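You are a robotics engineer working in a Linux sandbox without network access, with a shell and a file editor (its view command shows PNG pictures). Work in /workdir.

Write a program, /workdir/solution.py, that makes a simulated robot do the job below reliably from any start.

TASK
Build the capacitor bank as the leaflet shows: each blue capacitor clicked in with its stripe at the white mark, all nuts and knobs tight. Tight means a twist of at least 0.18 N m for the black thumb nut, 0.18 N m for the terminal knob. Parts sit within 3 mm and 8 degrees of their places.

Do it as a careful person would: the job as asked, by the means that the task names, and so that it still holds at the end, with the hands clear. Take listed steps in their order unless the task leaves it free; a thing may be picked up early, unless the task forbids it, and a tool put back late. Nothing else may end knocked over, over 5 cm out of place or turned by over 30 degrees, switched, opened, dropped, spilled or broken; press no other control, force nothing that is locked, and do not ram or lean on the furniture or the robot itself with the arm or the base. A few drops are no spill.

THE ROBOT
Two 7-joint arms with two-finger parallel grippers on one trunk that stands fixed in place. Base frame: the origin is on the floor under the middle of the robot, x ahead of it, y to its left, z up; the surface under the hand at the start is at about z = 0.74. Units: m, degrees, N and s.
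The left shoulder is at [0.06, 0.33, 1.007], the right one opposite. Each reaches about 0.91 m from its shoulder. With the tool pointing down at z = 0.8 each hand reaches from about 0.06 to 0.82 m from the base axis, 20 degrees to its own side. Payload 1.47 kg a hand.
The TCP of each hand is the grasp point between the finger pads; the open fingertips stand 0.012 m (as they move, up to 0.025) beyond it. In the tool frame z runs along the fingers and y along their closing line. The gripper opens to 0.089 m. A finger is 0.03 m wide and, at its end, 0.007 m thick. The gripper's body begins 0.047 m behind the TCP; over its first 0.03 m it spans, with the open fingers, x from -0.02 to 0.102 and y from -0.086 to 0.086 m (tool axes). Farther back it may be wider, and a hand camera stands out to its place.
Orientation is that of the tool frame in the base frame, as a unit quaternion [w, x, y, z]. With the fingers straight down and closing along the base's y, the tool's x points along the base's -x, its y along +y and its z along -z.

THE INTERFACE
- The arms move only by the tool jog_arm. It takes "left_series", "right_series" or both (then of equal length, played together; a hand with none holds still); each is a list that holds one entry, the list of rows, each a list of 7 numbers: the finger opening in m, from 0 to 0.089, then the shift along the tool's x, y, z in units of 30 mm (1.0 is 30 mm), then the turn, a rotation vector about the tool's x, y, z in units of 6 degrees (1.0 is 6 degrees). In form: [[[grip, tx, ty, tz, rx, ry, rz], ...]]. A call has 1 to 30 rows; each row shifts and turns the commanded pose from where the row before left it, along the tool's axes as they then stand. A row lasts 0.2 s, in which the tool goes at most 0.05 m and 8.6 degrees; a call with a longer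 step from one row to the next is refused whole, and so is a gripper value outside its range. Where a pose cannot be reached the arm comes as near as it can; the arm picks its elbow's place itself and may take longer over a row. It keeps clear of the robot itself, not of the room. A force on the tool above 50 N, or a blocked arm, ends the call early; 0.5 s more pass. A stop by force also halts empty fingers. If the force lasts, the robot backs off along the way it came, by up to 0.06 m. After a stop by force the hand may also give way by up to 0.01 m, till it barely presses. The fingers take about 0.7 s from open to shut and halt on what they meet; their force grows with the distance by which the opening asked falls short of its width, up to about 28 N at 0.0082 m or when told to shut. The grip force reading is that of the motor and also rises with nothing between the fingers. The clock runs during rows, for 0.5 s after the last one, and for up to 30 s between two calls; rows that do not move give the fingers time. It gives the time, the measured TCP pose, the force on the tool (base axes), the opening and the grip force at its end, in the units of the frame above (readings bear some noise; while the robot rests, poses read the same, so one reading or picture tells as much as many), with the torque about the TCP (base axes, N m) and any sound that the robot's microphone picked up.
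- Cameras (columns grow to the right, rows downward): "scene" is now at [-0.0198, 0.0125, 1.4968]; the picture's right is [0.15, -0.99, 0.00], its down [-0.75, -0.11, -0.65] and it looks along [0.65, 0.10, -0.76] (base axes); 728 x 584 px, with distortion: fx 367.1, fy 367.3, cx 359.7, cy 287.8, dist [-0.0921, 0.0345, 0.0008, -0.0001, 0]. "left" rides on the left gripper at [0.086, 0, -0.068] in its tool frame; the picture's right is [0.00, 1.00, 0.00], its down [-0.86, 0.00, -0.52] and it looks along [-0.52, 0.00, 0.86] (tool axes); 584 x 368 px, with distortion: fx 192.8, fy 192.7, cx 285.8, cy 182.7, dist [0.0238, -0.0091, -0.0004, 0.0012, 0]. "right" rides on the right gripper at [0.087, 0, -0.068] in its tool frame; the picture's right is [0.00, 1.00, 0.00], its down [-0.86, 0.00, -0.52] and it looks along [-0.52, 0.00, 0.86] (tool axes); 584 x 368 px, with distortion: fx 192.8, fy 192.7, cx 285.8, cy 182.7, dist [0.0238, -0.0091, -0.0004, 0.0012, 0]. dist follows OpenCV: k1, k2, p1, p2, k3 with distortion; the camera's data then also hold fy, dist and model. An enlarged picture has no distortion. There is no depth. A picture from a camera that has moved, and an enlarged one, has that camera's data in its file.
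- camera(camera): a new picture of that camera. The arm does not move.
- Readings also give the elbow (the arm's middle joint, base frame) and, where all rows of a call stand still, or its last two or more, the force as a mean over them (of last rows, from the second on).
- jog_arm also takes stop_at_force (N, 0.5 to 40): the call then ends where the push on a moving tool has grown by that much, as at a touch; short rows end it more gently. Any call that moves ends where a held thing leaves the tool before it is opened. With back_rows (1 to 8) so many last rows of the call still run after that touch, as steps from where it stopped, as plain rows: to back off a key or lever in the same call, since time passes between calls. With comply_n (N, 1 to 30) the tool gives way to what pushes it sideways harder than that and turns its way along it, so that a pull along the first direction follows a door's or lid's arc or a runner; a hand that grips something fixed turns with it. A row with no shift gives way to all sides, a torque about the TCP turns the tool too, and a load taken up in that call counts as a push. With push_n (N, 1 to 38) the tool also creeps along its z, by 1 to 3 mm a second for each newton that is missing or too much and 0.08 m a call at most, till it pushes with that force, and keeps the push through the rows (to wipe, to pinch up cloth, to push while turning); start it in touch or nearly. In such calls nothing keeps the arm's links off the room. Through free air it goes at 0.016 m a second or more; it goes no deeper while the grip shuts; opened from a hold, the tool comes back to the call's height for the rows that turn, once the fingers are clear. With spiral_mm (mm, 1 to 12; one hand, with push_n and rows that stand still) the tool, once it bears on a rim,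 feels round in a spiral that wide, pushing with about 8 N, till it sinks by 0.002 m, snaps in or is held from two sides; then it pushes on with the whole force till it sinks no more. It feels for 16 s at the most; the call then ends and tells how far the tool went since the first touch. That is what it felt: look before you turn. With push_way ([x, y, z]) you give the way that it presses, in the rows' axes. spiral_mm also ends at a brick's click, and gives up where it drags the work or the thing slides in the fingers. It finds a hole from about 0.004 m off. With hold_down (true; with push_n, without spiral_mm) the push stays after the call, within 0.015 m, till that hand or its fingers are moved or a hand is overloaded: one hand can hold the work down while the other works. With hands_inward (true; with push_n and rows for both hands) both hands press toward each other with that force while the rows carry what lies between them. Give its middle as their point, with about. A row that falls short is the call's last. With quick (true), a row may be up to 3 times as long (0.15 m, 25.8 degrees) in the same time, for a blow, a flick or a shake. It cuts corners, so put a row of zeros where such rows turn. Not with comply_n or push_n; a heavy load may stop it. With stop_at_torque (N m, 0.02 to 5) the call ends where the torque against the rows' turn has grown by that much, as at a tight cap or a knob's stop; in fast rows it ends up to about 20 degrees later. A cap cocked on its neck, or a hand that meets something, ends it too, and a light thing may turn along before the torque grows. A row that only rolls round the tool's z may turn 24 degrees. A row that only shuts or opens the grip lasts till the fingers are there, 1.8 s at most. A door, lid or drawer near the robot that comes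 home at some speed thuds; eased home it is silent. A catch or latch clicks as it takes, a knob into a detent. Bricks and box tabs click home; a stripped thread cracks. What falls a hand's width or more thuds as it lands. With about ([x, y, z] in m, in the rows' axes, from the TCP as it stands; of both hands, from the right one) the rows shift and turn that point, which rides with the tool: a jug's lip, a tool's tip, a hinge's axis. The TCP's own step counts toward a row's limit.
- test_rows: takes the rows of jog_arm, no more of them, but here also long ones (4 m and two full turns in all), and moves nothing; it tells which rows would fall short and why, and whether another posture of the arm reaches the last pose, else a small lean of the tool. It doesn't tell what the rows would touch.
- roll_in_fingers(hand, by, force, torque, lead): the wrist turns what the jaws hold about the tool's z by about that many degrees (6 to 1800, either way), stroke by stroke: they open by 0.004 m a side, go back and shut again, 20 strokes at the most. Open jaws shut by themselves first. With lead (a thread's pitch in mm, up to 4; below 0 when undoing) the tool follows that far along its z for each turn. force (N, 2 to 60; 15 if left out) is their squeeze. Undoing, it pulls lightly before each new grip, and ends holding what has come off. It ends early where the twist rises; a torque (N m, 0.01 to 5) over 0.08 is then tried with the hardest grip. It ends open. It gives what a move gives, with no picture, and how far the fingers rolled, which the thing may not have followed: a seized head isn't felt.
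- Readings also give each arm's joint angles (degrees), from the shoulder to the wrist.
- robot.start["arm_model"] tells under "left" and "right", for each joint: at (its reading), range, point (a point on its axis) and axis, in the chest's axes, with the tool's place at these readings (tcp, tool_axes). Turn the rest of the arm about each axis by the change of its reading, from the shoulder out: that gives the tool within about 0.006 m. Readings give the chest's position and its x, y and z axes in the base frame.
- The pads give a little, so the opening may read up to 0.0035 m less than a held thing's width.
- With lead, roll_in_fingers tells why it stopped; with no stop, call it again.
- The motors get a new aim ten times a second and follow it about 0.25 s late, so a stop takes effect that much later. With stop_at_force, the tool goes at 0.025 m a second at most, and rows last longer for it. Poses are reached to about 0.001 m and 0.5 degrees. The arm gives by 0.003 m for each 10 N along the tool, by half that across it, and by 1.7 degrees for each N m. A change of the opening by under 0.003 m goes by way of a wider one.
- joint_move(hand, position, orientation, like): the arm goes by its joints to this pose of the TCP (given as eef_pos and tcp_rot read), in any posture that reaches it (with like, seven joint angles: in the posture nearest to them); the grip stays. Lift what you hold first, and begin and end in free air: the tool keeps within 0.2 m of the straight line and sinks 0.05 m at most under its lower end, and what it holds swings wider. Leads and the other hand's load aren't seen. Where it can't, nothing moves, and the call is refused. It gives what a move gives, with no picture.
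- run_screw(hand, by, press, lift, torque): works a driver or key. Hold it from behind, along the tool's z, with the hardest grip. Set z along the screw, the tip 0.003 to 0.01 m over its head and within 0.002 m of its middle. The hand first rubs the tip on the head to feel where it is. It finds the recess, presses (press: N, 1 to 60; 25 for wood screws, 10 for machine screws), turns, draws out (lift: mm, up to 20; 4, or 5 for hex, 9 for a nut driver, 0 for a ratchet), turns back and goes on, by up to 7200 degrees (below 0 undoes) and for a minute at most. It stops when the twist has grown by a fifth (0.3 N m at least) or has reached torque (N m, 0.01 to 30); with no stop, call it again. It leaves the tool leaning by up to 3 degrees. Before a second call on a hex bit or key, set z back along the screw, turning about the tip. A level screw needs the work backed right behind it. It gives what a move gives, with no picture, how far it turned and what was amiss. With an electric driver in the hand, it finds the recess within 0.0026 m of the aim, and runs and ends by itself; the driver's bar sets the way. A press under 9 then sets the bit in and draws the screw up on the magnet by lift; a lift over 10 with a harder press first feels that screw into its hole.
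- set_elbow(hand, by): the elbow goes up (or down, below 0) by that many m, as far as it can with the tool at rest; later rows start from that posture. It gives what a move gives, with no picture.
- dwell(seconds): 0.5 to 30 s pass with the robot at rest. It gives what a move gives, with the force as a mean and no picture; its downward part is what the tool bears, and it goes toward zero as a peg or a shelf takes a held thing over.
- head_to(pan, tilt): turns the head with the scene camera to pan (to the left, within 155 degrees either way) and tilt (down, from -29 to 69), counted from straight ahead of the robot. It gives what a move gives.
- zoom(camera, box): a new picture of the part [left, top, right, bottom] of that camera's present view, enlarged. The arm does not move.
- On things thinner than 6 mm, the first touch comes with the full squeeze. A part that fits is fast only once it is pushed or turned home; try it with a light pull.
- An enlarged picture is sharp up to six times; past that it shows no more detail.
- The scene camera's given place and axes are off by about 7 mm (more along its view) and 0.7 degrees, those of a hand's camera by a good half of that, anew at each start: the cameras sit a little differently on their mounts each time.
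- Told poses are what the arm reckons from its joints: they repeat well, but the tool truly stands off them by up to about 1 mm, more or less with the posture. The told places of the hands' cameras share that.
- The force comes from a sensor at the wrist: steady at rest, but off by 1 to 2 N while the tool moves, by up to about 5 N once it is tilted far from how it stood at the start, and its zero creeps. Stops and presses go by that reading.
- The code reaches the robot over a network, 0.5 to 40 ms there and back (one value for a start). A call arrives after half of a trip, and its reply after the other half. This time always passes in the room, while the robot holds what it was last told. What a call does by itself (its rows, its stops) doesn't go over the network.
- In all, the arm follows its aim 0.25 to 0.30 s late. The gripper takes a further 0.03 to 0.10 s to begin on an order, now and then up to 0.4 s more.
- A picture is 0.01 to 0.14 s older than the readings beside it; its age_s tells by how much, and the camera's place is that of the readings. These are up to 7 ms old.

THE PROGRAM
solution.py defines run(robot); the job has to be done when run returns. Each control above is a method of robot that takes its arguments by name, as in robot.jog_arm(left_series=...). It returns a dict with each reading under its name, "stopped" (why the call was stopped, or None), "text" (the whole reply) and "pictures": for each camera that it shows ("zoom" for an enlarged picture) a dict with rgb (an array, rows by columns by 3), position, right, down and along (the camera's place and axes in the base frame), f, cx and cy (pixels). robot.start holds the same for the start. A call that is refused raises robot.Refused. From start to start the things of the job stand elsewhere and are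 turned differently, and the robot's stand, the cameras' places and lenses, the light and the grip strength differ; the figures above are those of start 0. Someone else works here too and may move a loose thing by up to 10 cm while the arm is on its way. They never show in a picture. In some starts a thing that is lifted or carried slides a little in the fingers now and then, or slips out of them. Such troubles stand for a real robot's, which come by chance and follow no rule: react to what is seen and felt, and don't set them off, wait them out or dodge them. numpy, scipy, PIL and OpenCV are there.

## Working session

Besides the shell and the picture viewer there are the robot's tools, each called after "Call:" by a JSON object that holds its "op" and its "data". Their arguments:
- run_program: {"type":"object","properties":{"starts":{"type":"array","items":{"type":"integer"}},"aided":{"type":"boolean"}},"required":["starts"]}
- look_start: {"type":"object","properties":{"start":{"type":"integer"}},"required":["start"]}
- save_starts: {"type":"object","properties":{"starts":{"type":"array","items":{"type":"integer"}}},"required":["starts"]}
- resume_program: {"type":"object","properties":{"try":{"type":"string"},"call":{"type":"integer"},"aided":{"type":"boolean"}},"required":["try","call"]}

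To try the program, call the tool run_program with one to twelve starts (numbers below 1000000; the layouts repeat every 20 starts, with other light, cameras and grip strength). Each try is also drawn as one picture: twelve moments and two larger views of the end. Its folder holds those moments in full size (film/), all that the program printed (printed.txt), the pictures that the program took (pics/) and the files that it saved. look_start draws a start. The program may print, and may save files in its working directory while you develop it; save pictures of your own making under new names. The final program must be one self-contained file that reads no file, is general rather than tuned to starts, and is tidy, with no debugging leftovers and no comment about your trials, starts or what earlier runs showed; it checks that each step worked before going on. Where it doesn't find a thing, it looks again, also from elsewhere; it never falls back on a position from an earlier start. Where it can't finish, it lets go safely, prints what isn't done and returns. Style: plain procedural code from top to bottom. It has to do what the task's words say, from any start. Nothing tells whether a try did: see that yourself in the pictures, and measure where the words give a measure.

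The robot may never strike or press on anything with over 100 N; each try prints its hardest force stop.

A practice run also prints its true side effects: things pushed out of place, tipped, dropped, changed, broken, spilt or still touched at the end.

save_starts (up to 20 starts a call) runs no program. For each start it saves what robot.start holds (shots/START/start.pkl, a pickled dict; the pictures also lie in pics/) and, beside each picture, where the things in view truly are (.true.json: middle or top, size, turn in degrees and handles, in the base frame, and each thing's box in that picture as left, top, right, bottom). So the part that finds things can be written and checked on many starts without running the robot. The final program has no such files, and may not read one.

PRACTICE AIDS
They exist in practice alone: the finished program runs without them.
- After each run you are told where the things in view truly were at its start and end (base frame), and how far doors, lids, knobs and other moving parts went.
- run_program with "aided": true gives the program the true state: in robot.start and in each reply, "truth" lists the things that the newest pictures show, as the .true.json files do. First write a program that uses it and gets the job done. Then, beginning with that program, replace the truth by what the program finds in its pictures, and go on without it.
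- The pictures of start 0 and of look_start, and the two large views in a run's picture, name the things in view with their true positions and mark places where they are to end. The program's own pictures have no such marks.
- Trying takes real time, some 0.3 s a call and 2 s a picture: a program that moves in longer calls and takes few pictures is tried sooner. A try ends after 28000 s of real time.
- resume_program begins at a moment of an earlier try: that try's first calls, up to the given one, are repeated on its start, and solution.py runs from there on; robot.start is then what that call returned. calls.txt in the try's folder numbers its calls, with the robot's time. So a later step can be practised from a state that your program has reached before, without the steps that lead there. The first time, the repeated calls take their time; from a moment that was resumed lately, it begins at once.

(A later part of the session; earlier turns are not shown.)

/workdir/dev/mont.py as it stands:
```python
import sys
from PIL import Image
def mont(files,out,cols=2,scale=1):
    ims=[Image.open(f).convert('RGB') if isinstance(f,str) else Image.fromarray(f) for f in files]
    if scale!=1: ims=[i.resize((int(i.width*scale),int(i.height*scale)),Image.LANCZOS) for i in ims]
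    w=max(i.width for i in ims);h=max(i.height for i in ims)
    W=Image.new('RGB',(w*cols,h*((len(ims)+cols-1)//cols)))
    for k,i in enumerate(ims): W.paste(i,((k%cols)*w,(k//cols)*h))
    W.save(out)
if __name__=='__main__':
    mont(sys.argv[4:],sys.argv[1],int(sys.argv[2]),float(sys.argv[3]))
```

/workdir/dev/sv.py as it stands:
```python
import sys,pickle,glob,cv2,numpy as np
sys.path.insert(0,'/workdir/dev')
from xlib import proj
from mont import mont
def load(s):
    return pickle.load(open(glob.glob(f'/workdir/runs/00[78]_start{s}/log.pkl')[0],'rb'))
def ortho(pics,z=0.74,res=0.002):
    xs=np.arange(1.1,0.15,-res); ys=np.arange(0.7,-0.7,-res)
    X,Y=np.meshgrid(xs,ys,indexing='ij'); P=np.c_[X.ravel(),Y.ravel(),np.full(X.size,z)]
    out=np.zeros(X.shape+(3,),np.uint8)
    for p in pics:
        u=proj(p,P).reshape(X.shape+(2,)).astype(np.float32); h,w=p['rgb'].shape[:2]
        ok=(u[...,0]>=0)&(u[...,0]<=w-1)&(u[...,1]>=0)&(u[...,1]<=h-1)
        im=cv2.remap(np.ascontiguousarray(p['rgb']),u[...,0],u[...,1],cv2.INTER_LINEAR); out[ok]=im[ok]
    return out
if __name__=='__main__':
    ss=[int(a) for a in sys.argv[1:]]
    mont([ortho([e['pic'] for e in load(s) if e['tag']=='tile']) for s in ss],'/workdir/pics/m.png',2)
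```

View /workdir/pics/m.png

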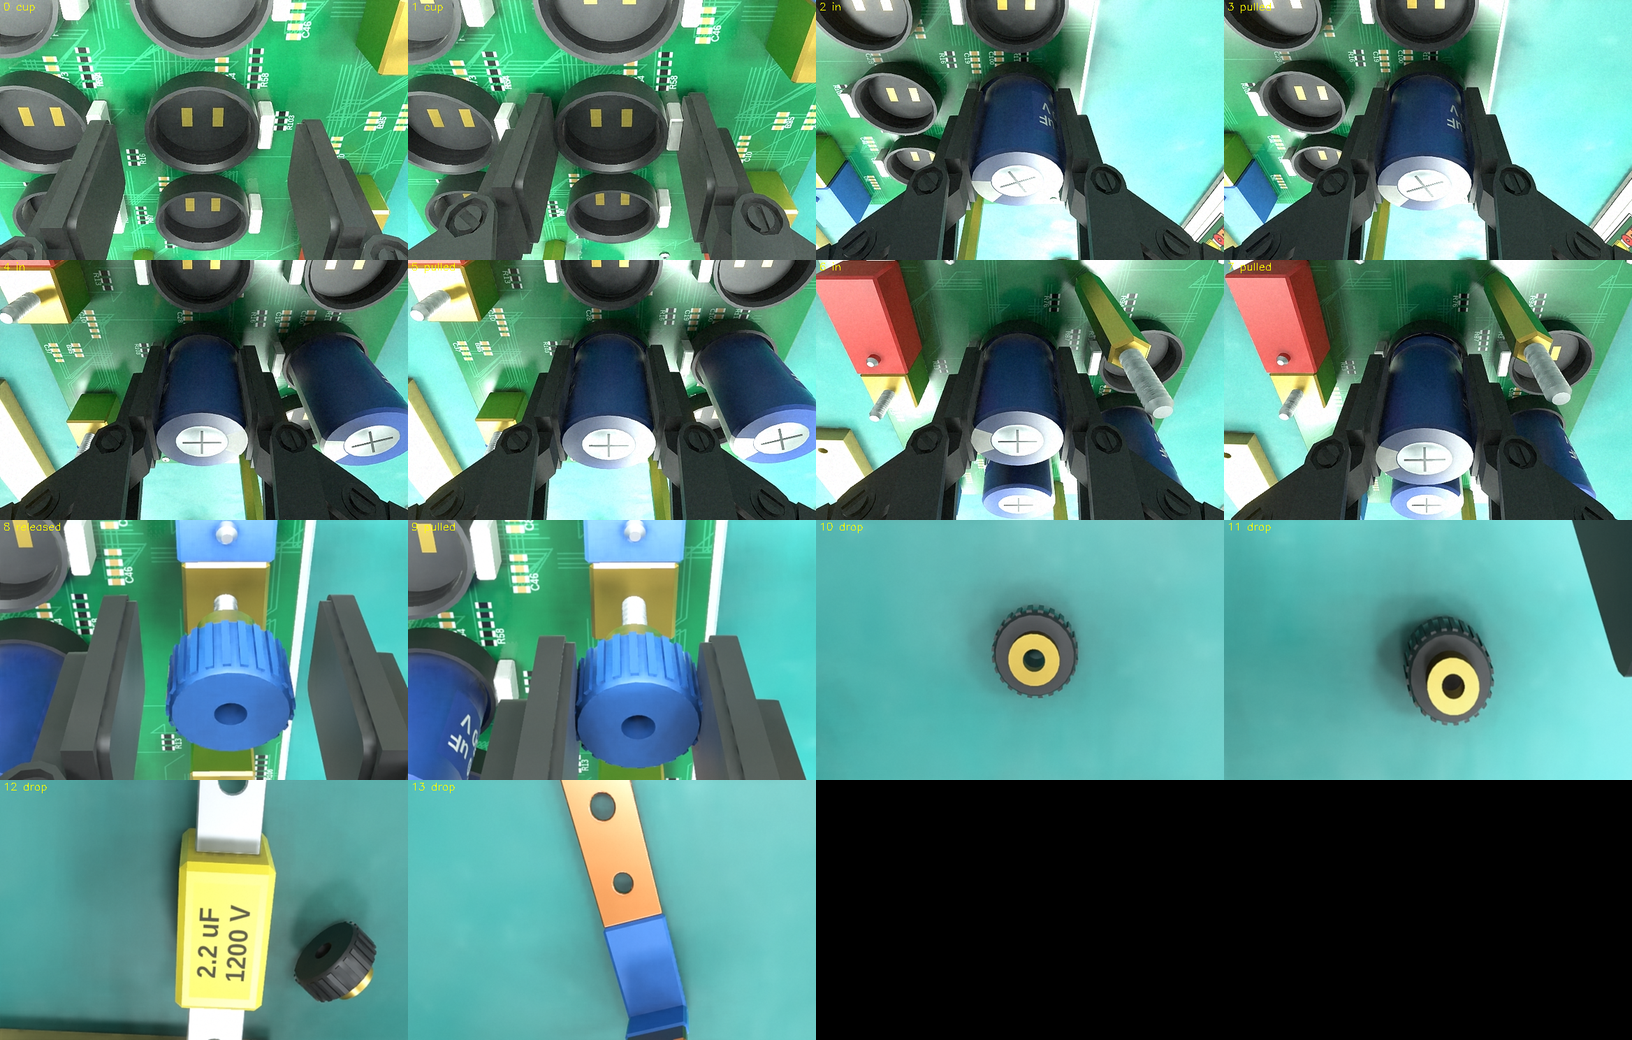

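```bash
cd /workdir; cat > /tmp/a.py <<'E'
import sys
sys.path.insert(0,'/workdir/dev')
from sv import *
for s in range(20):
    L=load(s); st=pickle.load(open(f'shots/{s}/start.pkl','rb'))
    o=f'{s:2d} '
    for im in (L[0]['pic']['rgb'],st['pictures']['left']['rgb'],st['pictures']['right']['rgb']):
        x=im.reshape(-1,3).astype(float); r,g,b=x.T
        mat=((g-r)/(g+r+20)>0.25)&(abs(g-b)/(g+b+20)<0.12); wh=(x.min(1)>165)&(x.max(1)<250)&(x.max(1)-x.min(1)<50)
        m=np.median(x[mat],0); w=np.median(x[wh],0) if wh.sum()>50 else np.ones(3)
        o+=f" | mat {m.astype(int)} b/g {m[2]/m[1]:.2f} w {w[0]/w[1]:.2f},{w[2]/w[1]:.2f}"
    print(o)
print(st['pictures']['left'].keys(), st.keys())
E
python3 /tmp/a.py
```

```text
 0  | mat [ 67 149 144] b/g 0.97 w 0.95,0.99 | mat [ 90 189 179] b/g 0.95 w 0.86,0.98 | mat [ 84 182 173] b/g 0.95 w 0.87,0.99
 1  | mat [ 63 140 132] b/g 0.94 w 0.95,0.97 | mat [ 69 169 158] b/g 0.93 w 0.91,0.93 | mat [ 71 157 152] b/g 0.97 w 0.95,0.98
 2  | mat [ 58 133 129] b/g 0.97 w 0.94,0.99 | mat [ 70 162 157] b/g 0.97 w 0.89,1.00 | mat [ 67 155 149] b/g 0.96 w 0.93,0.98
 3  | mat [ 74 158 152] b/g 0.96 w 0.92,0.99 | mat [ 69 154 145] b/g 0.94 w 0.91,0.98 | mat [ 80 174 169] b/g 0.97 w 0.89,0.99
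 4  | mat [ 71 155 147] b/g 0.95 w 0.93,0.99 | mat [ 76 154 143] b/g 0.93 w 0.99,0.98 | mat [ 84 180 167] b/g 0.93 w 0.89,0.97
 5  | mat [ 65 142 134] b/g 0.94 w 0.96,0.97 | mat [ 67 158 148] b/g 0.94 w 0.93,0.98 | mat [ 81 173 160] b/g 0.92 w 0.93,0.96
 6  | mat [ 68 147 141] b/g 0.96 w 0.97,0.98 | mat [ 67 161 159] b/g 0.99 w 0.94,1.00 | mat [ 70 155 149] b/g 0.96 w 0.97,0.98
 7  | mat [ 67 147 134] b/g 0.91 w 0.96,0.94 | mat [ 58 142 131] b/g 0.92 w 1.00,0.96 | mat [ 56 128 116] b/g 0.91 w 0.99,0.93
 8  | mat [ 73 154 139] b/g 0.90 w 0.97,0.93 | mat [ 74 170 160] b/g 0.94 w 0.85,0.98 | mat [ 60 140 131] b/g 0.94 w 0.98,0.90
 9  | mat [ 74 157 147] b/g 0.94 w 0.89,0.98 | mat [ 63 155 144] b/g 0.93 w 0.96,0.92 | mat [ 58 124 114] b/g 0.92 w 1.01,0.94
10  | mat [ 60 134 126] b/g 0.94 w 0.97,0.97 | mat [ 59 145 135] b/g 0.93 w 0.96,0.94 | mat [ 72 161 156] b/g 0.97 w 0.92,0.98
11  | mat [ 71 155 145] b/g 0.94 w 0.88,0.96 | mat [ 47 124 116] b/g 0.94 w 0.96,0.96 | mat [ 81 171 156] b/g 0.91 w 0.96,0.94
12  | mat [ 62 137 131] b/g 0.96 w 0.99,0.98 | mat [ 67 152 145] b/g 0.95 w 0.95,1.00 | mat [ 77 164 162] b/g 0.99 w 0.95,1.01
13  | mat [ 61 135 123] b/g 0.91 w 0.98,0.94 | mat [ 60 141 129] b/g 0.91 w 1.01,0.93 | mat [ 80 172 162] b/g 0.94 w 0.94,0.97
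14  | mat [ 66 146 136] b/g 0.93 w 0.96,0.97 | mat [ 58 147 135] b/g 0.92 w 0.99,0.93 | mat [ 73 149 134] b/g 0.90 w 1.04,0.91
15  | mat [ 88 189 176] b/g 0.93 w 0.90,0.96 | mat [ 69 165 154] b/g 0.93 w 0.94,0.97 | mat [ 69 156 145] b/g 0.93 w 0.94,0.96
16  | mat [ 82 178 171] b/g 0.96 w 0.91,1.00 | mat [ 85 174 167] b/g 0.96 w 0.88,1.00 | mat [ 73 168 169] b/g 1.01 w 0.91,1.03
17  | mat [ 71 160 155] b/g 0.97 w 0.91,1.00 | mat [ 62 146 138] b/g 0.95 w 1.00,0.96 | mat [ 74 164 158] b/g 0.96 w 0.92,1.00
18  | mat [ 66 145 134] b/g 0.92 w 0.95,0.96 | mat [ 89 189 175] b/g 0.93 w 0.85,0.97 | mat [ 86 182 171] b/g 0.94 w 0.92,0.96
19  | mat [ 67 139 122] b/g 0.88 w 1.04,0.92 | mat [ 61 142 127] b/g 0.89 w 1.01,0.92 | mat [ 85 180 167] b/g 0.93 w 0.85,0.97
dict_keys(['position', 'right', 'down', 'along', 'f', 'cx', 'cy', 'fy', 'dist', 'model', 'age_s', 'rgb']) dict_keys(['stopped', 'text', 'time_s', 'left_eef_pos', 'left_tcp_rot', 'left_force', 'left_torque', 'left_gripper_width', 'left_gripper_force', 'left_joint angles', 'left_elbow', 'right_eef_pos', 'right_tcp_rot', 'right_force', 'right_torque', 'right_gripper_width', 'right_gripper_force', 'right_joint angles', 'right_elbow', 'chest position', 'chest axes', 'head pan, tilt', 'pictures', 'arm_model'])
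```

```bash
cd /workdir/dev; python3 m_board.py | head -2; cat m_parts2.py | head -40
```

```text
pose [0.5193 0.0711 0.748 ] [ -0.0189   0.0711 -87.2359]
{'y1': 57.99, 'pg': 6.0, 'pw': 4.56, 'ph': 2.07, 'cr': 19.29, 'cz': 23.95, 'crb': 20.85, 'zp': 13.99, 'mw': 8.05, 'my0': -26.05, 'my1': -20.99, 'mz': 23.04, 'bx0': 55.04, 'bx1': 103.03, 'by': -67.01, 'bw': 12.05, 'bz': 32.86, 'bw2': 12.1, 'bx2': 102.05, 'bzb': 14.89, 'sx': 43.0, 'sy': -66.99, 'sz': 48.16, 'sr': 1.98, 'qx': 91.99, 'qy': 26.97, 'qz': 82.5, 'qr': 2.0, 'Px': 116.0, 'Py0': -94.5, 'Py1': 97.5, 'Pz': -0.0, 'Bx': 110.0, 'By0': -88.5, 'By1': 91.5, 'gx': 30.97, 'gw': 11.04, 'gz': 32.67, 'scx': 104.03, 'scy0': -33.02, 'scy1': 84.02, 'scr': 2.85, 'scz': 14.84}
from meas import *
from tri import tri,C
import tri as TT
R=Rot.from_euler('z',-19,degrees=True).as_matrix();t=np.array([.685,.464,.748])
tri('h1',[(58,836,651),(59,1595,586),(60,158,872)],R,t);tri('h2',[(58,866,575),(59,1501,558),(60,262,904)],R,t)
tri('c1',[(58,784,673),(59,1620,632),(60,119,815)],R,t);tri('c2',[(58,863,693),(59,1658,564),(60,98,897)],R,t)
tri('s1',[(58,840,515),(59,1435,579),(60,333,881)],R,t);tri('tab1',[(58,896,434),(59,1249,618),(60,514,1016)],R,t);tri('tab2',[(58,1014,467),(59,1270,529),(60,466,1090)],R,t)
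# right camera from hole centres
L=pickle.load(open('/workdir/runs/004_start10/log.pkl','rb'))
def camof(i,ext):
    pic=dict(L[i]['pic']); p,R=L[i]['tool']
    A=R@Rot.from_rotvec(ext[3:]).as_matrix()@R.T@np.column_stack([pic['right'],pic['down'],pic['along']]); pic['position']=pic['position']+R@ext[:3]
    pic['right'],pic['down'],pic['along']=A.T
    return pic
O=[[(61,994,948),(62,1504,825),(63,257,1404),(64,735,1311)],[(61,899,934),(62,1463,909),(63,276,1333),(64,833,1308)],
 [(65,1542,1232),(66,136,1621),(67,1006,1771),(68,1417,1824)],[(65,1377,1433),(66,402,1790),(67,710,1640),(68,1502,1561)],
 [(69,273,995),(70,853,1002),(71,1451,994)],[(73,275,1389),(74,852,1392),(75,1452,1393)],[(77,274,1761),(78,850,1765),(79,1448,1763)]]
P0=np.array([[.612,-.229,.743],[.612,-.229,.743],[.393,-.274,.765],[.393,-.274,.765],[.419,-.107,.756],[.553,-.273,.763],[.445,-.413,.763]])
def res(x):
    P=x[6:].reshape(-1,3)
    r=[proj(camof(i,x[:6]),P[j])[0]-(u%584,v%372) for j,o in enumerate(O) for i,u,v in o]
    return np.r_[np.concatenate(r)/1.5,(np.linalg.norm(P[0]-P[1])-.022)/1e-4,(np.linalg.norm(P[2]-P[3])-.086)/1e-4,(P[[0,1,4,5,6],2]-[.743,.743,.756,.763,.763])/4e-4,x[3:6]/0.008]
s=least_squares(res,np.r_[np.zeros(6),P0.ravel()],x_scale=1e-3,loss='soft_l1'); x=s.x; print(x[:3]*1e3,np.degrees(x[3:6]),x[6:].reshape(-1,3),np.round(s.fun,1))
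CR={i:camof(i,x[:6]) for i in range(61,81)}; pickle.dump(CR,open('camsR.pkl','wb'))

import shutil
sig=np.array([.01,.01,.0003,.001,.001,.1])
def Q(x,y,yaw,z=0.74): return np.array([x,y,z,0,0,np.radians(yaw)])
dims=dict(x0=-40.6,w=9.8,z=3.9,h1=-30.2,r1=3.6,h2=-8.2,r2=3,s0=4,sw=10.5,sz=4,s1=36,sb=0.5,sw2=10.5,t0=36.3,t1=40,tw=9.7,tz=33.6)
def barm(c):
  def model(d): return np.vstack([rect(d['x0'],d['s0'],-d['w'],d['w'],d['z'],WARM,-1,14,'fbl'),ring(d['h1'],0,d['z'],d['r1'],(-1,0,0),0,20),ring(d['h2'],0,d['z'],d['r2'],(-1,0,0),0,20),
    rect(d['s0'],d['s1'],-d['sw'],d['sw'],d['sz'],c,-1,10,'fb'),rect(d['s0'],d['s1'],-d['sw2'],d['sw2'],d['sb'],c,1,10,'fb'),rect(d['t0'],d['t1'],-d['tw'],d['tw'],d['tz'],WARM,-1,6)])
  return model
fr=[k for k in dims if k not in('h1','s1')]
fit(barm(RED),dims,fr,C[58:61],Q(.6845,.4653,-19,.748),sig,Ws=(2,1.2,.7,.5,.5),pervw=[0,1,2],show=[0,1,2],cols=4); shutil.copy('../pics/m.png','../pics/a.png')
fit(barm(BLUE),dims,fr,[CR[i] for i in range(61,65)],Q(.613,-.2287,78),sig,Ws=(2,1.2,.7,.5,.5),pervw=[0,1,2,3],show=[0,1,2,3],cols=4); shutil.copy('../pics/m.png','../pics/b.png')
dims=dict(L=53,w=9,z=25,hx=43,hr=3.6,bx=23,by=13,bz=32,bx2=23,by2=13,zb=2)
def model(d): return np.vstack([rect(24,d['L'],-d['w'],d['w'],d['z'],LIGHT,-1,10,'frb'),rect(-d['L'],-24,-d['w'],d['w'],d['z'],LIGHT,-1,10,'flb'),ring(d['hx'],0,d['z'],d['hr'],(-1,0,0),0,20),ring(-d['hx'],0,d['z'],d['hr'],(-1,0,0),0,20),
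   rect(-d['bx'],d['bx'],-d['by'],d['by'],d['bz'],WARM,-1,12),rect(-d['bx2'],d['bx2'],-d['by2'],d['by2'],d['zb'],WARM,1,12)])
c=(x[12:15]+x[15:18])/2; dims['z']=(c[2]-.74)*1e3
```

View /workdir/pics/m.png

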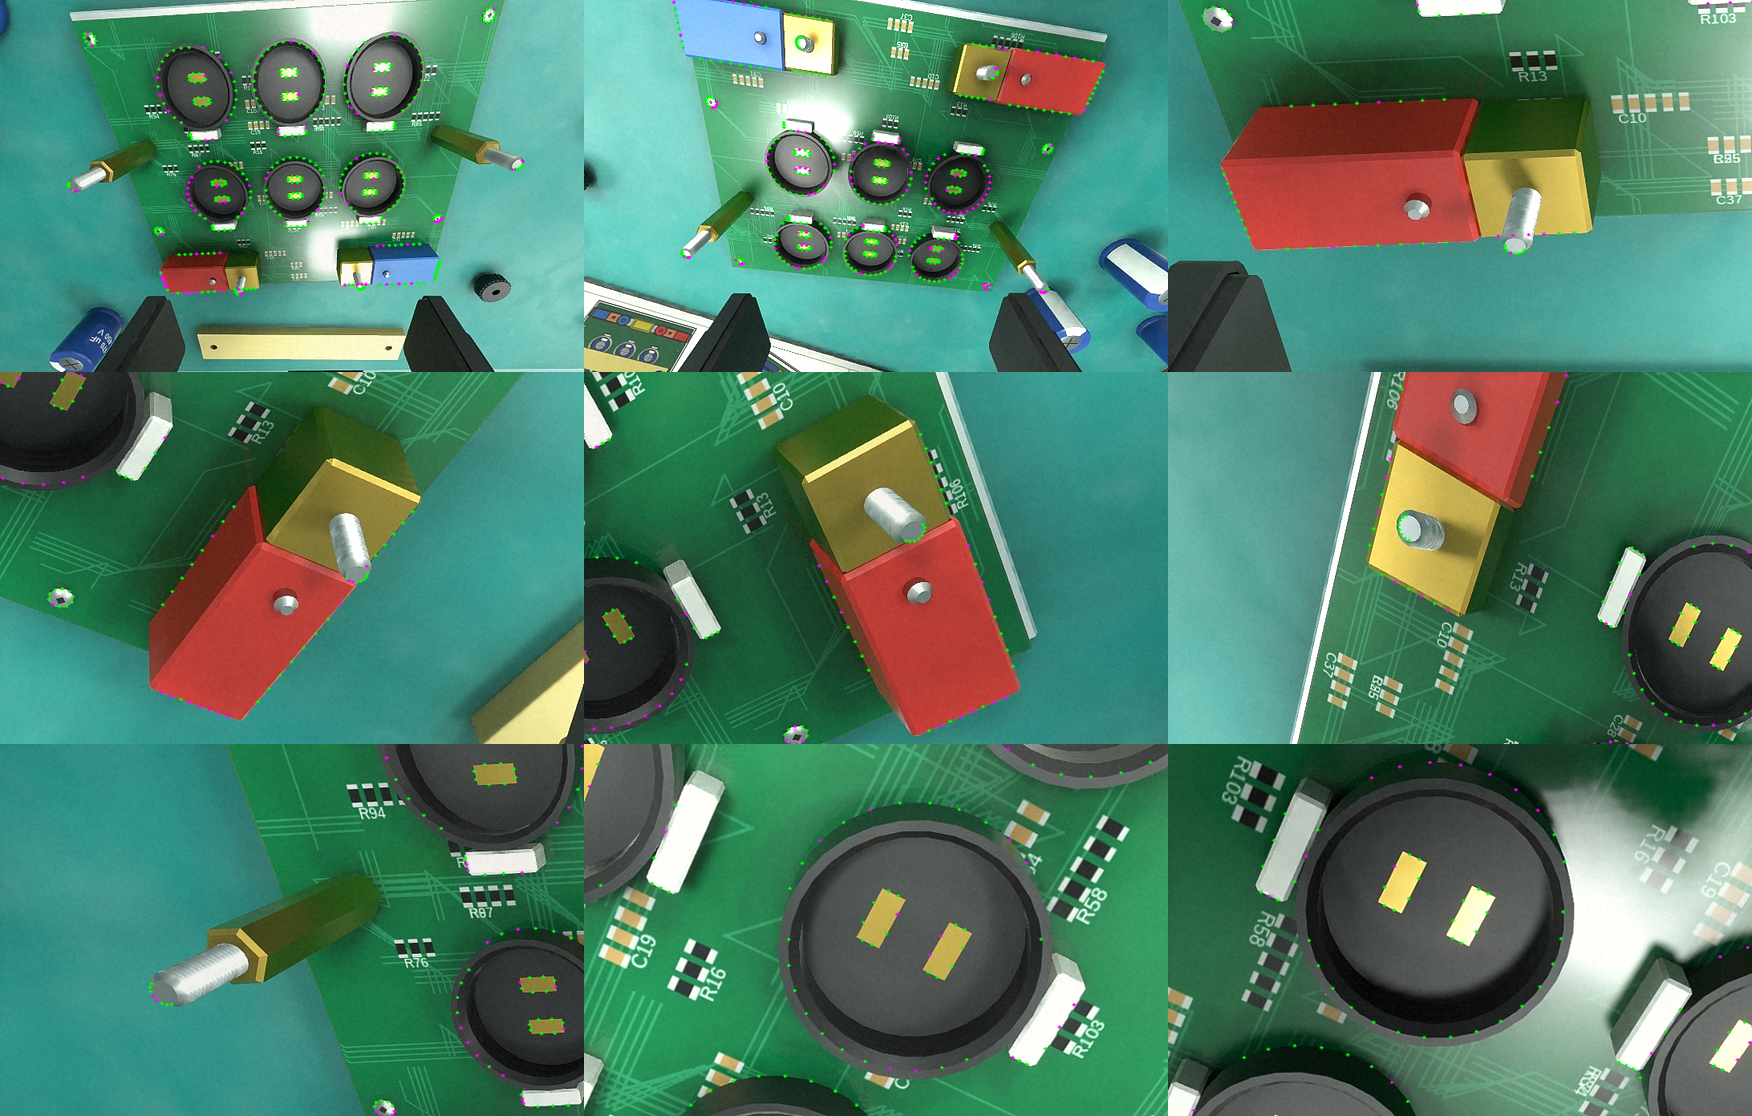

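```bash
cd /workdir; ls; ls dev; ls runs | tail -40; wc -l dev/*.py; cat dev/xlib.py
```

```text
dev
pics
runs
shots
solution.py
start0
ba0.py
ba1.py
cams.pkl
camsR.pkl
e1.py
e10.py
e11.py
e2.py
e3.py
e4.py
e5.py
e6.py
e7.py
e8.py
e9.py
m_board.py
m_parts.py
m_parts2.py
meas.py
mont.py
show.py
sv.py
tri.py
xlib.py
ylib.py
003_start10
004_start10
005_start10
006_start10
007_start0
007_start1
007_start2
007_start3
007_start4
007_start5
007_start6
007_start7
007_start8
007_start9
008_start10
008_start11
008_start12
008_start13
008_start14
008_start15
008_start16
008_start17
008_start18
008_start19
009_start10
010_start10
011_start10
012_start10
013_start10
014_start10
015_start10
016_start1
016_start10
016_start11
016_start15
016_start18
016_start21
016_start30
016_start7
017_start1
   21 dev/ba0.py
   53 dev/ba1.py
   16 dev/e1.py
   36 dev/e10.py
   48 dev/e11.py
   26 dev/e2.py
   47 dev/e3.py
   37 dev/e4.py
   15 dev/e5.py
   29 dev/e6.py
   39 dev/e7.py
   31 dev/e8.py
   53 dev/e9.py
   24 dev/m_board.py
   17 dev/m_parts.py
   46 dev/m_parts2.py
   72 dev/meas.py
   11 dev/mont.py
    9 dev/show.py
   18 dev/sv.py
   26 dev/tri.py
   69 dev/xlib.py
   65 dev/ylib.py
  808 total
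import numpy as np, cv2, pickle, time
from scipy.spatial.transform import Rotation as Rot
np.set_printoptions(precision=4, suppress=True, linewidth=200)
S={}
def note(r):
    S['r']=r; return r
def tool(h):
    r=S['r']; q=r[h+'_tcp_rot']
    return np.array(r[h+'_eef_pos'],float), Rot.from_quat([q[1],q[2],q[3],q[0]]).as_matrix()
def down(yaw,tilt=0):
    a=np.radians(yaw); x=np.array([np.cos(a),np.sin(a),0]); z=np.array([0,0,-1.])
    return np.column_stack([x,np.cross(z,x),z])@Rot.from_euler('y',tilt,degrees=True).as_matrix()
def ang(R):
    y=R[:,1]; yaw=np.degrees(np.arctan2(y[0],-y[1])); 
    return yaw, np.degrees(Rot.from_matrix(down(yaw).T@R).as_rotvec())[1]
def brief(h):
    r=S['r']; p,R=tool(h)
    return f"t={r['time_s']} p={p} ang={np.round(ang(R),2)} z={R[:,2]} F={r[h+'_force']} T={r[h+'_torque']} w={r[h+'_gripper_width']} gf={r[h+'_gripper_force']} q={r[h+'_joint angles']} stop={r['stopped']}"
def go(h,pos,yaw=None,tilt=None,grip=None,step=0.04,turn=7,hold=0,**kw):
    p,R=tool(h); y0,t0=ang(R); pos=np.array(pos,float)
    if grip is not None: S[h+'g']=grip
    g=S.get(h+'g',0.089)
    if yaw is None: yaw=y0
    if tilt is None: tilt=t0
    sgn=1 if h=='left' else -1
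    j7=S['r'][h+'_joint angles'][6]*sgn
    b=lambda q:np.degrees(np.arctan2(q[1]-0.33*sgn,q[0]-0.06))
    dy=(yaw-y0+180)%360-180
    dy=min((dy,dy-360,dy+360),key=lambda d:abs(j7+d-(b(pos)-b(p))))
    n=int(max(1,np.ceil(np.linalg.norm(pos-p)/step),np.ceil(np.hypot(dy,tilt-t0)/turn)))
    rows=[];pp,RR=p,R
    for k in range(1,n+1):
        s=k/n; pk=p+(pos-p)*s; Rk=down(y0+dy*s,t0+(tilt-t0)*s)
        rows.append([g,*(RR.T@(pk-pp)/0.03),*(np.degrees(Rot.from_matrix(RR.T@Rk).as_rotvec())/6)]); pp,RR=pk,Rk
    rows+=[[g,0,0,0,0,0,0]]*hold
    rows=[[float(v) for v in r] for r in rows]
    for i in range(0,len(rows),30):
        r=note(S['robot'].jog_arm(**{h+'_series':[rows[i:i+30]]},**kw))
        if r['stopped']: break
    return r
def proj(pic,P):
    P=np.atleast_2d(P)-pic['position']; z=P@pic['along']
    x=P@pic['right']/z;y=P@pic['down']/z
    if 'dist' in pic:
        k1,k2,p1,p2,k3=pic['dist'];r2=x*x+y*y;f=1+k1*r2+k2*r2*r2
        x,y=x*f+2*p1*x*y+p2*(r2+2*x*x),y*f+p1*(r2+2*y*y)+2*p2*x*y
    return np.c_[pic['f']*x+pic['cx'],pic.get('fy',pic['f'])*y+pic['cy']]
def hcam(h):
    p,R=tool(h); c=dict(S['robot'].start['pictures'][h]) if 'cam'+h not in S else S['cam'+h]
    s=S['robot'].start; 
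    if 'ext'+h not in S:
        q=s[h+'_tcp_rot'];R0=Rot.from_quat([q[1],q[2],q[3],q[0]]).as_matrix();p0=np.array(s[h+'_eef_pos'])
        S['ext'+h]={k:R0.T@(c[k]-(p0 if k=='position' else 0)) for k in('position','right','down','along')}
    for k,v in S['ext'+h].items(): c[k]=R@v+(p if k=='position' else 0)
    return c
LOG=[]
def shot(h,P,half,tag=''):
    c=hcam(h); u=proj(c,P)[0]; w=max(49,half*c['f']/((np.array(P)-c['position'])@c['along'])*584/368); hh=w*368/584
    w=min(w,292);hh=min(hh,184)
    u=np.clip(u,[w,hh],[584-w,368-hh])
    r=S['robot'].zoom(camera=h,box=[int(u[0]-w),int(u[1]-hh),int(u[0]+w),int(u[1]+hh)])
    pic=r['pictures']['zoom']; LOG.append(dict(tag=tag,h=h,pic=pic,tool=tool(h),w=S['r'][h+'_gripper_width']))
    return pic
def dump(name='log.pkl'):
    pickle.dump(LOG,open(name,'wb'))
def init(robot):
    S['robot']=robot; note(robot.start)
def things(name,r=None):
    return [t for t in (r or S['robot'].start)['truth'] if t['name']==name]
```

```bash
cd /workdir; cat dev/ylib.py; cat dev/meas.py; cat dev/sv.py; cat dev/show.py
```

```text
C={};G={'left':0.089,'right':0.089}
SG={'left':1,'right':-1}
def sync(h):
    p,R=tool(h); C[h]=(p,ang(R)[0],ang(R)[1])
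def mv(h,pos=None,yaw=None,tilt=None,grip=None,step=0.045,turn=8,hold=0,tag=None,**kw):
    if h not in C: sync(h)
    p,y0,t0=C[h]; R=down(y0,t0); pos=p if pos is None else np.array(pos,float)
    if grip is not None: G[h]=grip
    g=G[h]; yaw=y0 if yaw is None else yaw; tilt=t0 if tilt is None else tilt
    sgn=SG[h]; j7=S['r'][h+'_joint angles'][6]*sgn
    b=lambda q:np.degrees(np.arctan2(q[1]-0.33*sgn,q[0]-0.06))
    dy=(yaw-y0+180)%360-180
    if abs(dy)>20: dy=min((dy,dy-360,dy+360),key=lambda d:abs(j7+d-(b(pos)-b(p))))
    n=int(max(1,np.ceil(np.linalg.norm(pos-p)/step),np.ceil(np.hypot(dy,tilt-t0)/turn)))
    rows=[];pp,RR=p,R
    for k in range(1,n+1):
        s=k/n; pk=p+(pos-p)*s; Rk=down(y0+dy*s,t0+(tilt-t0)*s)
        rows.append([g,*(RR.T@(pk-pp)/0.03),*(np.degrees(Rot.from_matrix(RR.T@Rk).as_rotvec())/6)]); pp,RR=pk,Rk
    rows+=[[g,0,0,0,0,0,0]]*hold
    rows=[[float(v) for v in r] for r in rows]
    C[h]=(pos,y0+dy,tilt)
    for i in range(0,len(rows),30):
        r=note(S['robot'].jog_arm(**{h+'_series':[rows[i:i+30]]},**kw))
        if r['stopped']: break
    if r['stopped'] or 'push_n' in kw or 'comply_n' in kw: sync(h)
    if tag: say(h,tag)
    return r
def extra(r):
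    keys=('time_s','left_','right_','chest','head pan','truth')
    return ' | '.join(l for l in r['text'].split('\n') if l and not l.startswith(keys) and 'joints allow' not in l)[:700]
def say(h,tag):
    r=S['r']; p,R=tool(h)
    print(f"{tag}: t={r['time_s']} p={np.round((p-[0,0,0.74])*1e3,1)} a={np.round(ang(R),1)} F={r[h+'_force']} T={r[h+'_torque']} w={r[h+'_gripper_width']} gf={r[h+'_gripper_force']} {extra(r)}")
def rel(h,d,**kw):
    return mv(h,C[h][0]+np.array(d)*1e-3,**kw)
def ext(w): return np.sqrt(0.055**2-(w/2-0.009)**2)-0.030
def truth(name,near):
    r=S['robot'].camera(camera='scene'); c=[t for t in r['truth'] if t['name']==name]
    t=min(c,key=lambda t:np.hypot(t['centre'][0]-near[0],t['centre'][1]-near[1])); return t
def tshow(t): return f"{t['name']} {t['centre']} yaw {t['yaw']} tilt {t['tilt']}"
BP=np.array([0.5211,0.0703]); BY=-87.3
def onb(x,y,z):
    a=np.radians(BY); return np.r_[BP+np.array([np.cos(a)*x-np.sin(a)*y,np.sin(a)*x+np.cos(a)*y])*1e-3,0.74+z*1e-3]
def park(h): 
    mv(h,[C[h][0][0],C[h][0][1],1.0]) if h in C else None
    mv(h,[0.2,0.72*SG[h],1.02],70*SG[h],0)
def hcam(h):
    if 'ext'+h not in S:
        s=S['robot'].camera(camera=h); c=S['cam'+h]=dict(s['pictures'][h]); p0,R0=tool(h)
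        S['ext'+h]={k:R0.T@(c[k]-(p0 if k=='position' else 0)) for k in('position','right','down','along')}
    p,R=tool(h); c=dict(S['cam'+h])
    for k,v in S['ext'+h].items(): c[k]=R@v+(p if k=='position' else 0)
    return c
def fix(h):
    p,yw,t=C[h]; q=Rot.from_matrix(down(yw,t)).as_quat()
    note(S['robot'].joint_move(hand=h,position=[float(v) for v in p],orientation=[float(v) for v in (q[3],q[0],q[1],q[2])],like=S['r'][h+'_joint angles']))
def pick(h,x,y,yaw,tips,w,op):
    z=0.74+tips+ext(w)
    mv(h,[x,y,0.90],yaw,0,grip=op); fix(h)
    mv(h,[x,y,z],step=0.02)
    mv(h,grip=0,tag='shut')
    mv(h,[x,y,0.90])
    return z
def roll(h,**kw):
    note(S['robot'].roll_in_fingers(hand=h,**kw)); say(h,'roll'+str(kw)); sync(h); G[h]=S['r'][h+'_gripper_width']
import sys,pickle,cv2,numpy as np
sys.path.insert(0,'/workdir/dev')
from xlib import *
from mont import mont
from scipy.optimize import least_squares
BLUE,RED,WARM,LIGHT,DARK,NOTMAT=(0,-1,1),(1,-1,0),(1,0,-1),(1,0,0),(0,-1,0),(1,-1,0)
def ring(x,y,z,r,w,when=0,n=32,a0=0,a1=360):
    a=np.radians(a0+(np.arange(n)+.5)*(a1-a0)/n); c,s=np.cos(a),np.sin(a); o=np.ones(n)
    return np.c_[x+r*c,y+r*s,z*o,c,s,0*o,np.outer(o,w),when*o]
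def line(x0,y0,x1,y1,z,w,when=0,n=8):
    t=(np.arange(n)+.5)/n*0.8+0.1; o=np.ones(n); d=np.array([x1-x0,y1-y0]); d=d/np.linalg.norm(d)
    return np.c_[x0+(x1-x0)*t,y0+(y1-y0)*t,z*o,d[1]*o,-d[0]*o,0*o,np.outer(o,w),when*o]
def rect(x0,x1,y0,y1,z,w,when=0,n=8,sides='frbl'):
    E={'f':(x0,y0,x1,y0),'r':(x1,y0,x1,y1),'b':(x1,y1,x0,y1),'l':(x0,y1,x0,y0)}
    return np.vstack([line(*E[s],z,w,when,n) for s in sides])
def pose(x):
    return Rot.from_rotvec(x[3:6]).as_matrix(),x[:3]
def world(E,R,t):
    return E[:,:3]*1e-3@R.T+t, E[:,3:6]@R.T
def measure(pic,E,R,t,W):
    P,O=world(E,R,t); T=np.cross(R[:,2],O)
    u=proj(pic,P); tt=proj(pic,P+1e-4*T)-u; tt/=np.linalg.norm(tt,axis=1)[:,None]; n=np.c_[tt[:,1],-tt[:,0]]
    n*=np.sign(((proj(pic,P+1e-4*O)-u)*n).sum(1))[:,None]
    facing=((pic['position']-P)*O).sum(1)
    n[E[:,9]>0]*=1
    z=(P-pic['position'])@pic['along']; ppm=pic['f']/np.maximum(z,0.01)*1e-3
    h,w=pic['rgb'].shape[:2]
    ok=(facing*E[:,9]>=0)&(u>6).all(1)&(u[:,0]<w-6)&(u[:,1]<h-6)&(z>0.02)
    step=np.maximum(W*ppm/16,0.35); s=np.arange(-20,21)[None]*step[:,None]
    img=pic.setdefault('img',cv2.GaussianBlur(pic['rgb'].astype(np.float32),(0,0),0.7))
    f=0
    for k in(-1.5,0,1.5):
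        m=(u[:,None]+s[...,None]*n[:,None]+k*tt[:,None]).astype(np.float32)
        f=f+(cv2.remap(img,m[...,0],m[...,1],cv2.INTER_LINEAR,borderMode=cv2.BORDER_REPLICATE)*E[:,None,6:9]).sum(2)/3
    g=f[:,:-4]-f[:,4:]; s=s[:,2:-2]
    sc=g*np.exp(-0.5*(s/np.maximum(W*ppm,2)[:,None])**2); k=sc[:,1:-1].argmax(1)+1; i=np.arange(len(E))
    a,b,c=g[i,k-1],g[i,k],g[i,k+1]; ok&=(b>6)&(b>=a)&(b>=c)
    d=s[i,k]+step*np.clip(0.5*(a-c)/np.minimum(a-2*b+c,-1e-6),-.5,.5)
    return ok,u+d[:,None]*n,n,ppm
def fit(model,dims,free,pics,x0,psig,Ws=(2,1.2,0.7,0.5,0.5),pervw=None,show=None,cols=3):
    # pervw: station index per picture -> small free shift of the camera
    ns=0 if pervw is None else max(pervw)+1
    x=np.r_[x0,[dims[k] for k in free],np.zeros(6*ns)]
    def un(x):
        d=dict(dims); d.update(zip(free,x[6:6+len(free)])); return model(d)
    def ps(x,j):
        R,t=pose(x)
        if ns:
            s=x[6+len(free):].reshape(-1,6)[pervw[j]]; return Rot.from_rotvec(s[3:]).as_matrix()@R,t+s[:3]
        return R,t
    for W in Ws:
        E=un(x); M=[measure(p,E,*ps(x,j),W) for j,p in enumerate(pics)]
        def res(y):
            E=un(y); r=[]
            for j,(p,(ok,q,n,ppm)) in enumerate(zip(pics,M)):
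                P,_=world(E[ok],*ps(y,j)); r.append(((proj(p,P)-q[ok])*n[ok]).sum(1)/np.maximum(ppm[ok]*W*0.2,0.35) if ok.any() else [])
            r=np.concatenate(r); r=np.sign(r)*np.sqrt(np.log1p(r*r))
            st=y[6+len(free):].reshape(-1,6)/np.array([3e-4]*3+[1e-3]*3)
            return np.r_[r,(y[:6]-x0)/psig,st.ravel(),[(y[6+i]-dims[k])/5 for i,k in enumerate(free)]]
        x=least_squares(res,x,x_scale=np.r_[[1e-3]*3,[1e-2]*3,np.ones(len(free)),[1e-3]*6*ns],max_nfev=12).x
    print('pose',x[:3],np.degrees(x[3:6])); print({k:round(float(v),2) for k,v in zip(free,x[6:])})
    if ns: print('st',np.round(x[6+len(free):].reshape(-1,6)*([1e3]*3+[57.3]*3),2).tolist())
    if show:
        ims=[];E=un(x)
        for j in show:
            p=pics[j]; im=cv2.resize(p['rgb'],None,fx=1,fy=1).copy(); ok,q,n,ppm=measure(p,E,*ps(x,j),0.5); u=proj(p,world(E,*ps(x,j))[0])
            P,O=world(E,*ps(x,j)); vis=((p['position']-P)*O).sum(1)*E[:,9]>=0
            for a,b,o,v,pp in zip(u,q,ok,vis,ppm):
                if v: cv2.circle(im,(int(a[0]*16),int(a[1]*16)),16,(0,255,0) if o and np.hypot(*(a-b))<max(0.6,0.2*pp) else (255,0,255),-1,cv2.LINE_AA,4)
            ims.append(im)
        mont(ims,'/workdir/pics/m.png',cols)
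    return x
import sys,pickle,glob,cv2,numpy as np
sys.path.insert(0,'/workdir/dev')
from xlib import proj
from mont import mont
def load(s):
    return pickle.load(open(glob.glob(f'/workdir/runs/00[78]_start{s}/log.pkl')[0],'rb'))
def ortho(pics,z=0.74,res=0.002):
    xs=np.arange(1.1,0.15,-res); ys=np.arange(0.7,-0.7,-res)
    X,Y=np.meshgrid(xs,ys,indexing='ij'); P=np.c_[X.ravel(),Y.ravel(),np.full(X.size,z)]
    out=np.zeros(X.shape+(3,),np.uint8)
    for p in pics:
        u=proj(p,P).reshape(X.shape+(2,)).astype(np.float32); h,w=p['rgb'].shape[:2]
        ok=(u[...,0]>=0)&(u[...,0]<=w-1)&(u[...,1]>=0)&(u[...,1]<=h-1)
        im=cv2.remap(np.ascontiguousarray(p['rgb']),u[...,0],u[...,1],cv2.INTER_LINEAR); out[ok]=im[ok]
    return out
if __name__=='__main__':
    ss=[int(a) for a in sys.argv[1:]]
    mont([ortho([e['pic'] for e in load(s) if e['tag']=='tile']) for s in ss],'/workdir/pics/m.png',2)
import sys,pickle,re,cv2,numpy as np
sys.path.insert(0,'/workdir/dev')
from mont import mont
L=pickle.load(open(sys.argv[1],'rb'))
ims=[]
for i,e in enumerate(L):
    if re.match(sys.argv[2],e['tag']):
        im=np.ascontiguousarray(e['pic']['rgb']).copy(); cv2.putText(im,f"{i} {e['tag']}",(4,14),0,0.5,(255,255,0),1); ims.append(im)
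mont(ims,sys.argv[3],int(sys.argv[4]),float(sys.argv[5]) if len(sys.argv)>5 else 1)
```

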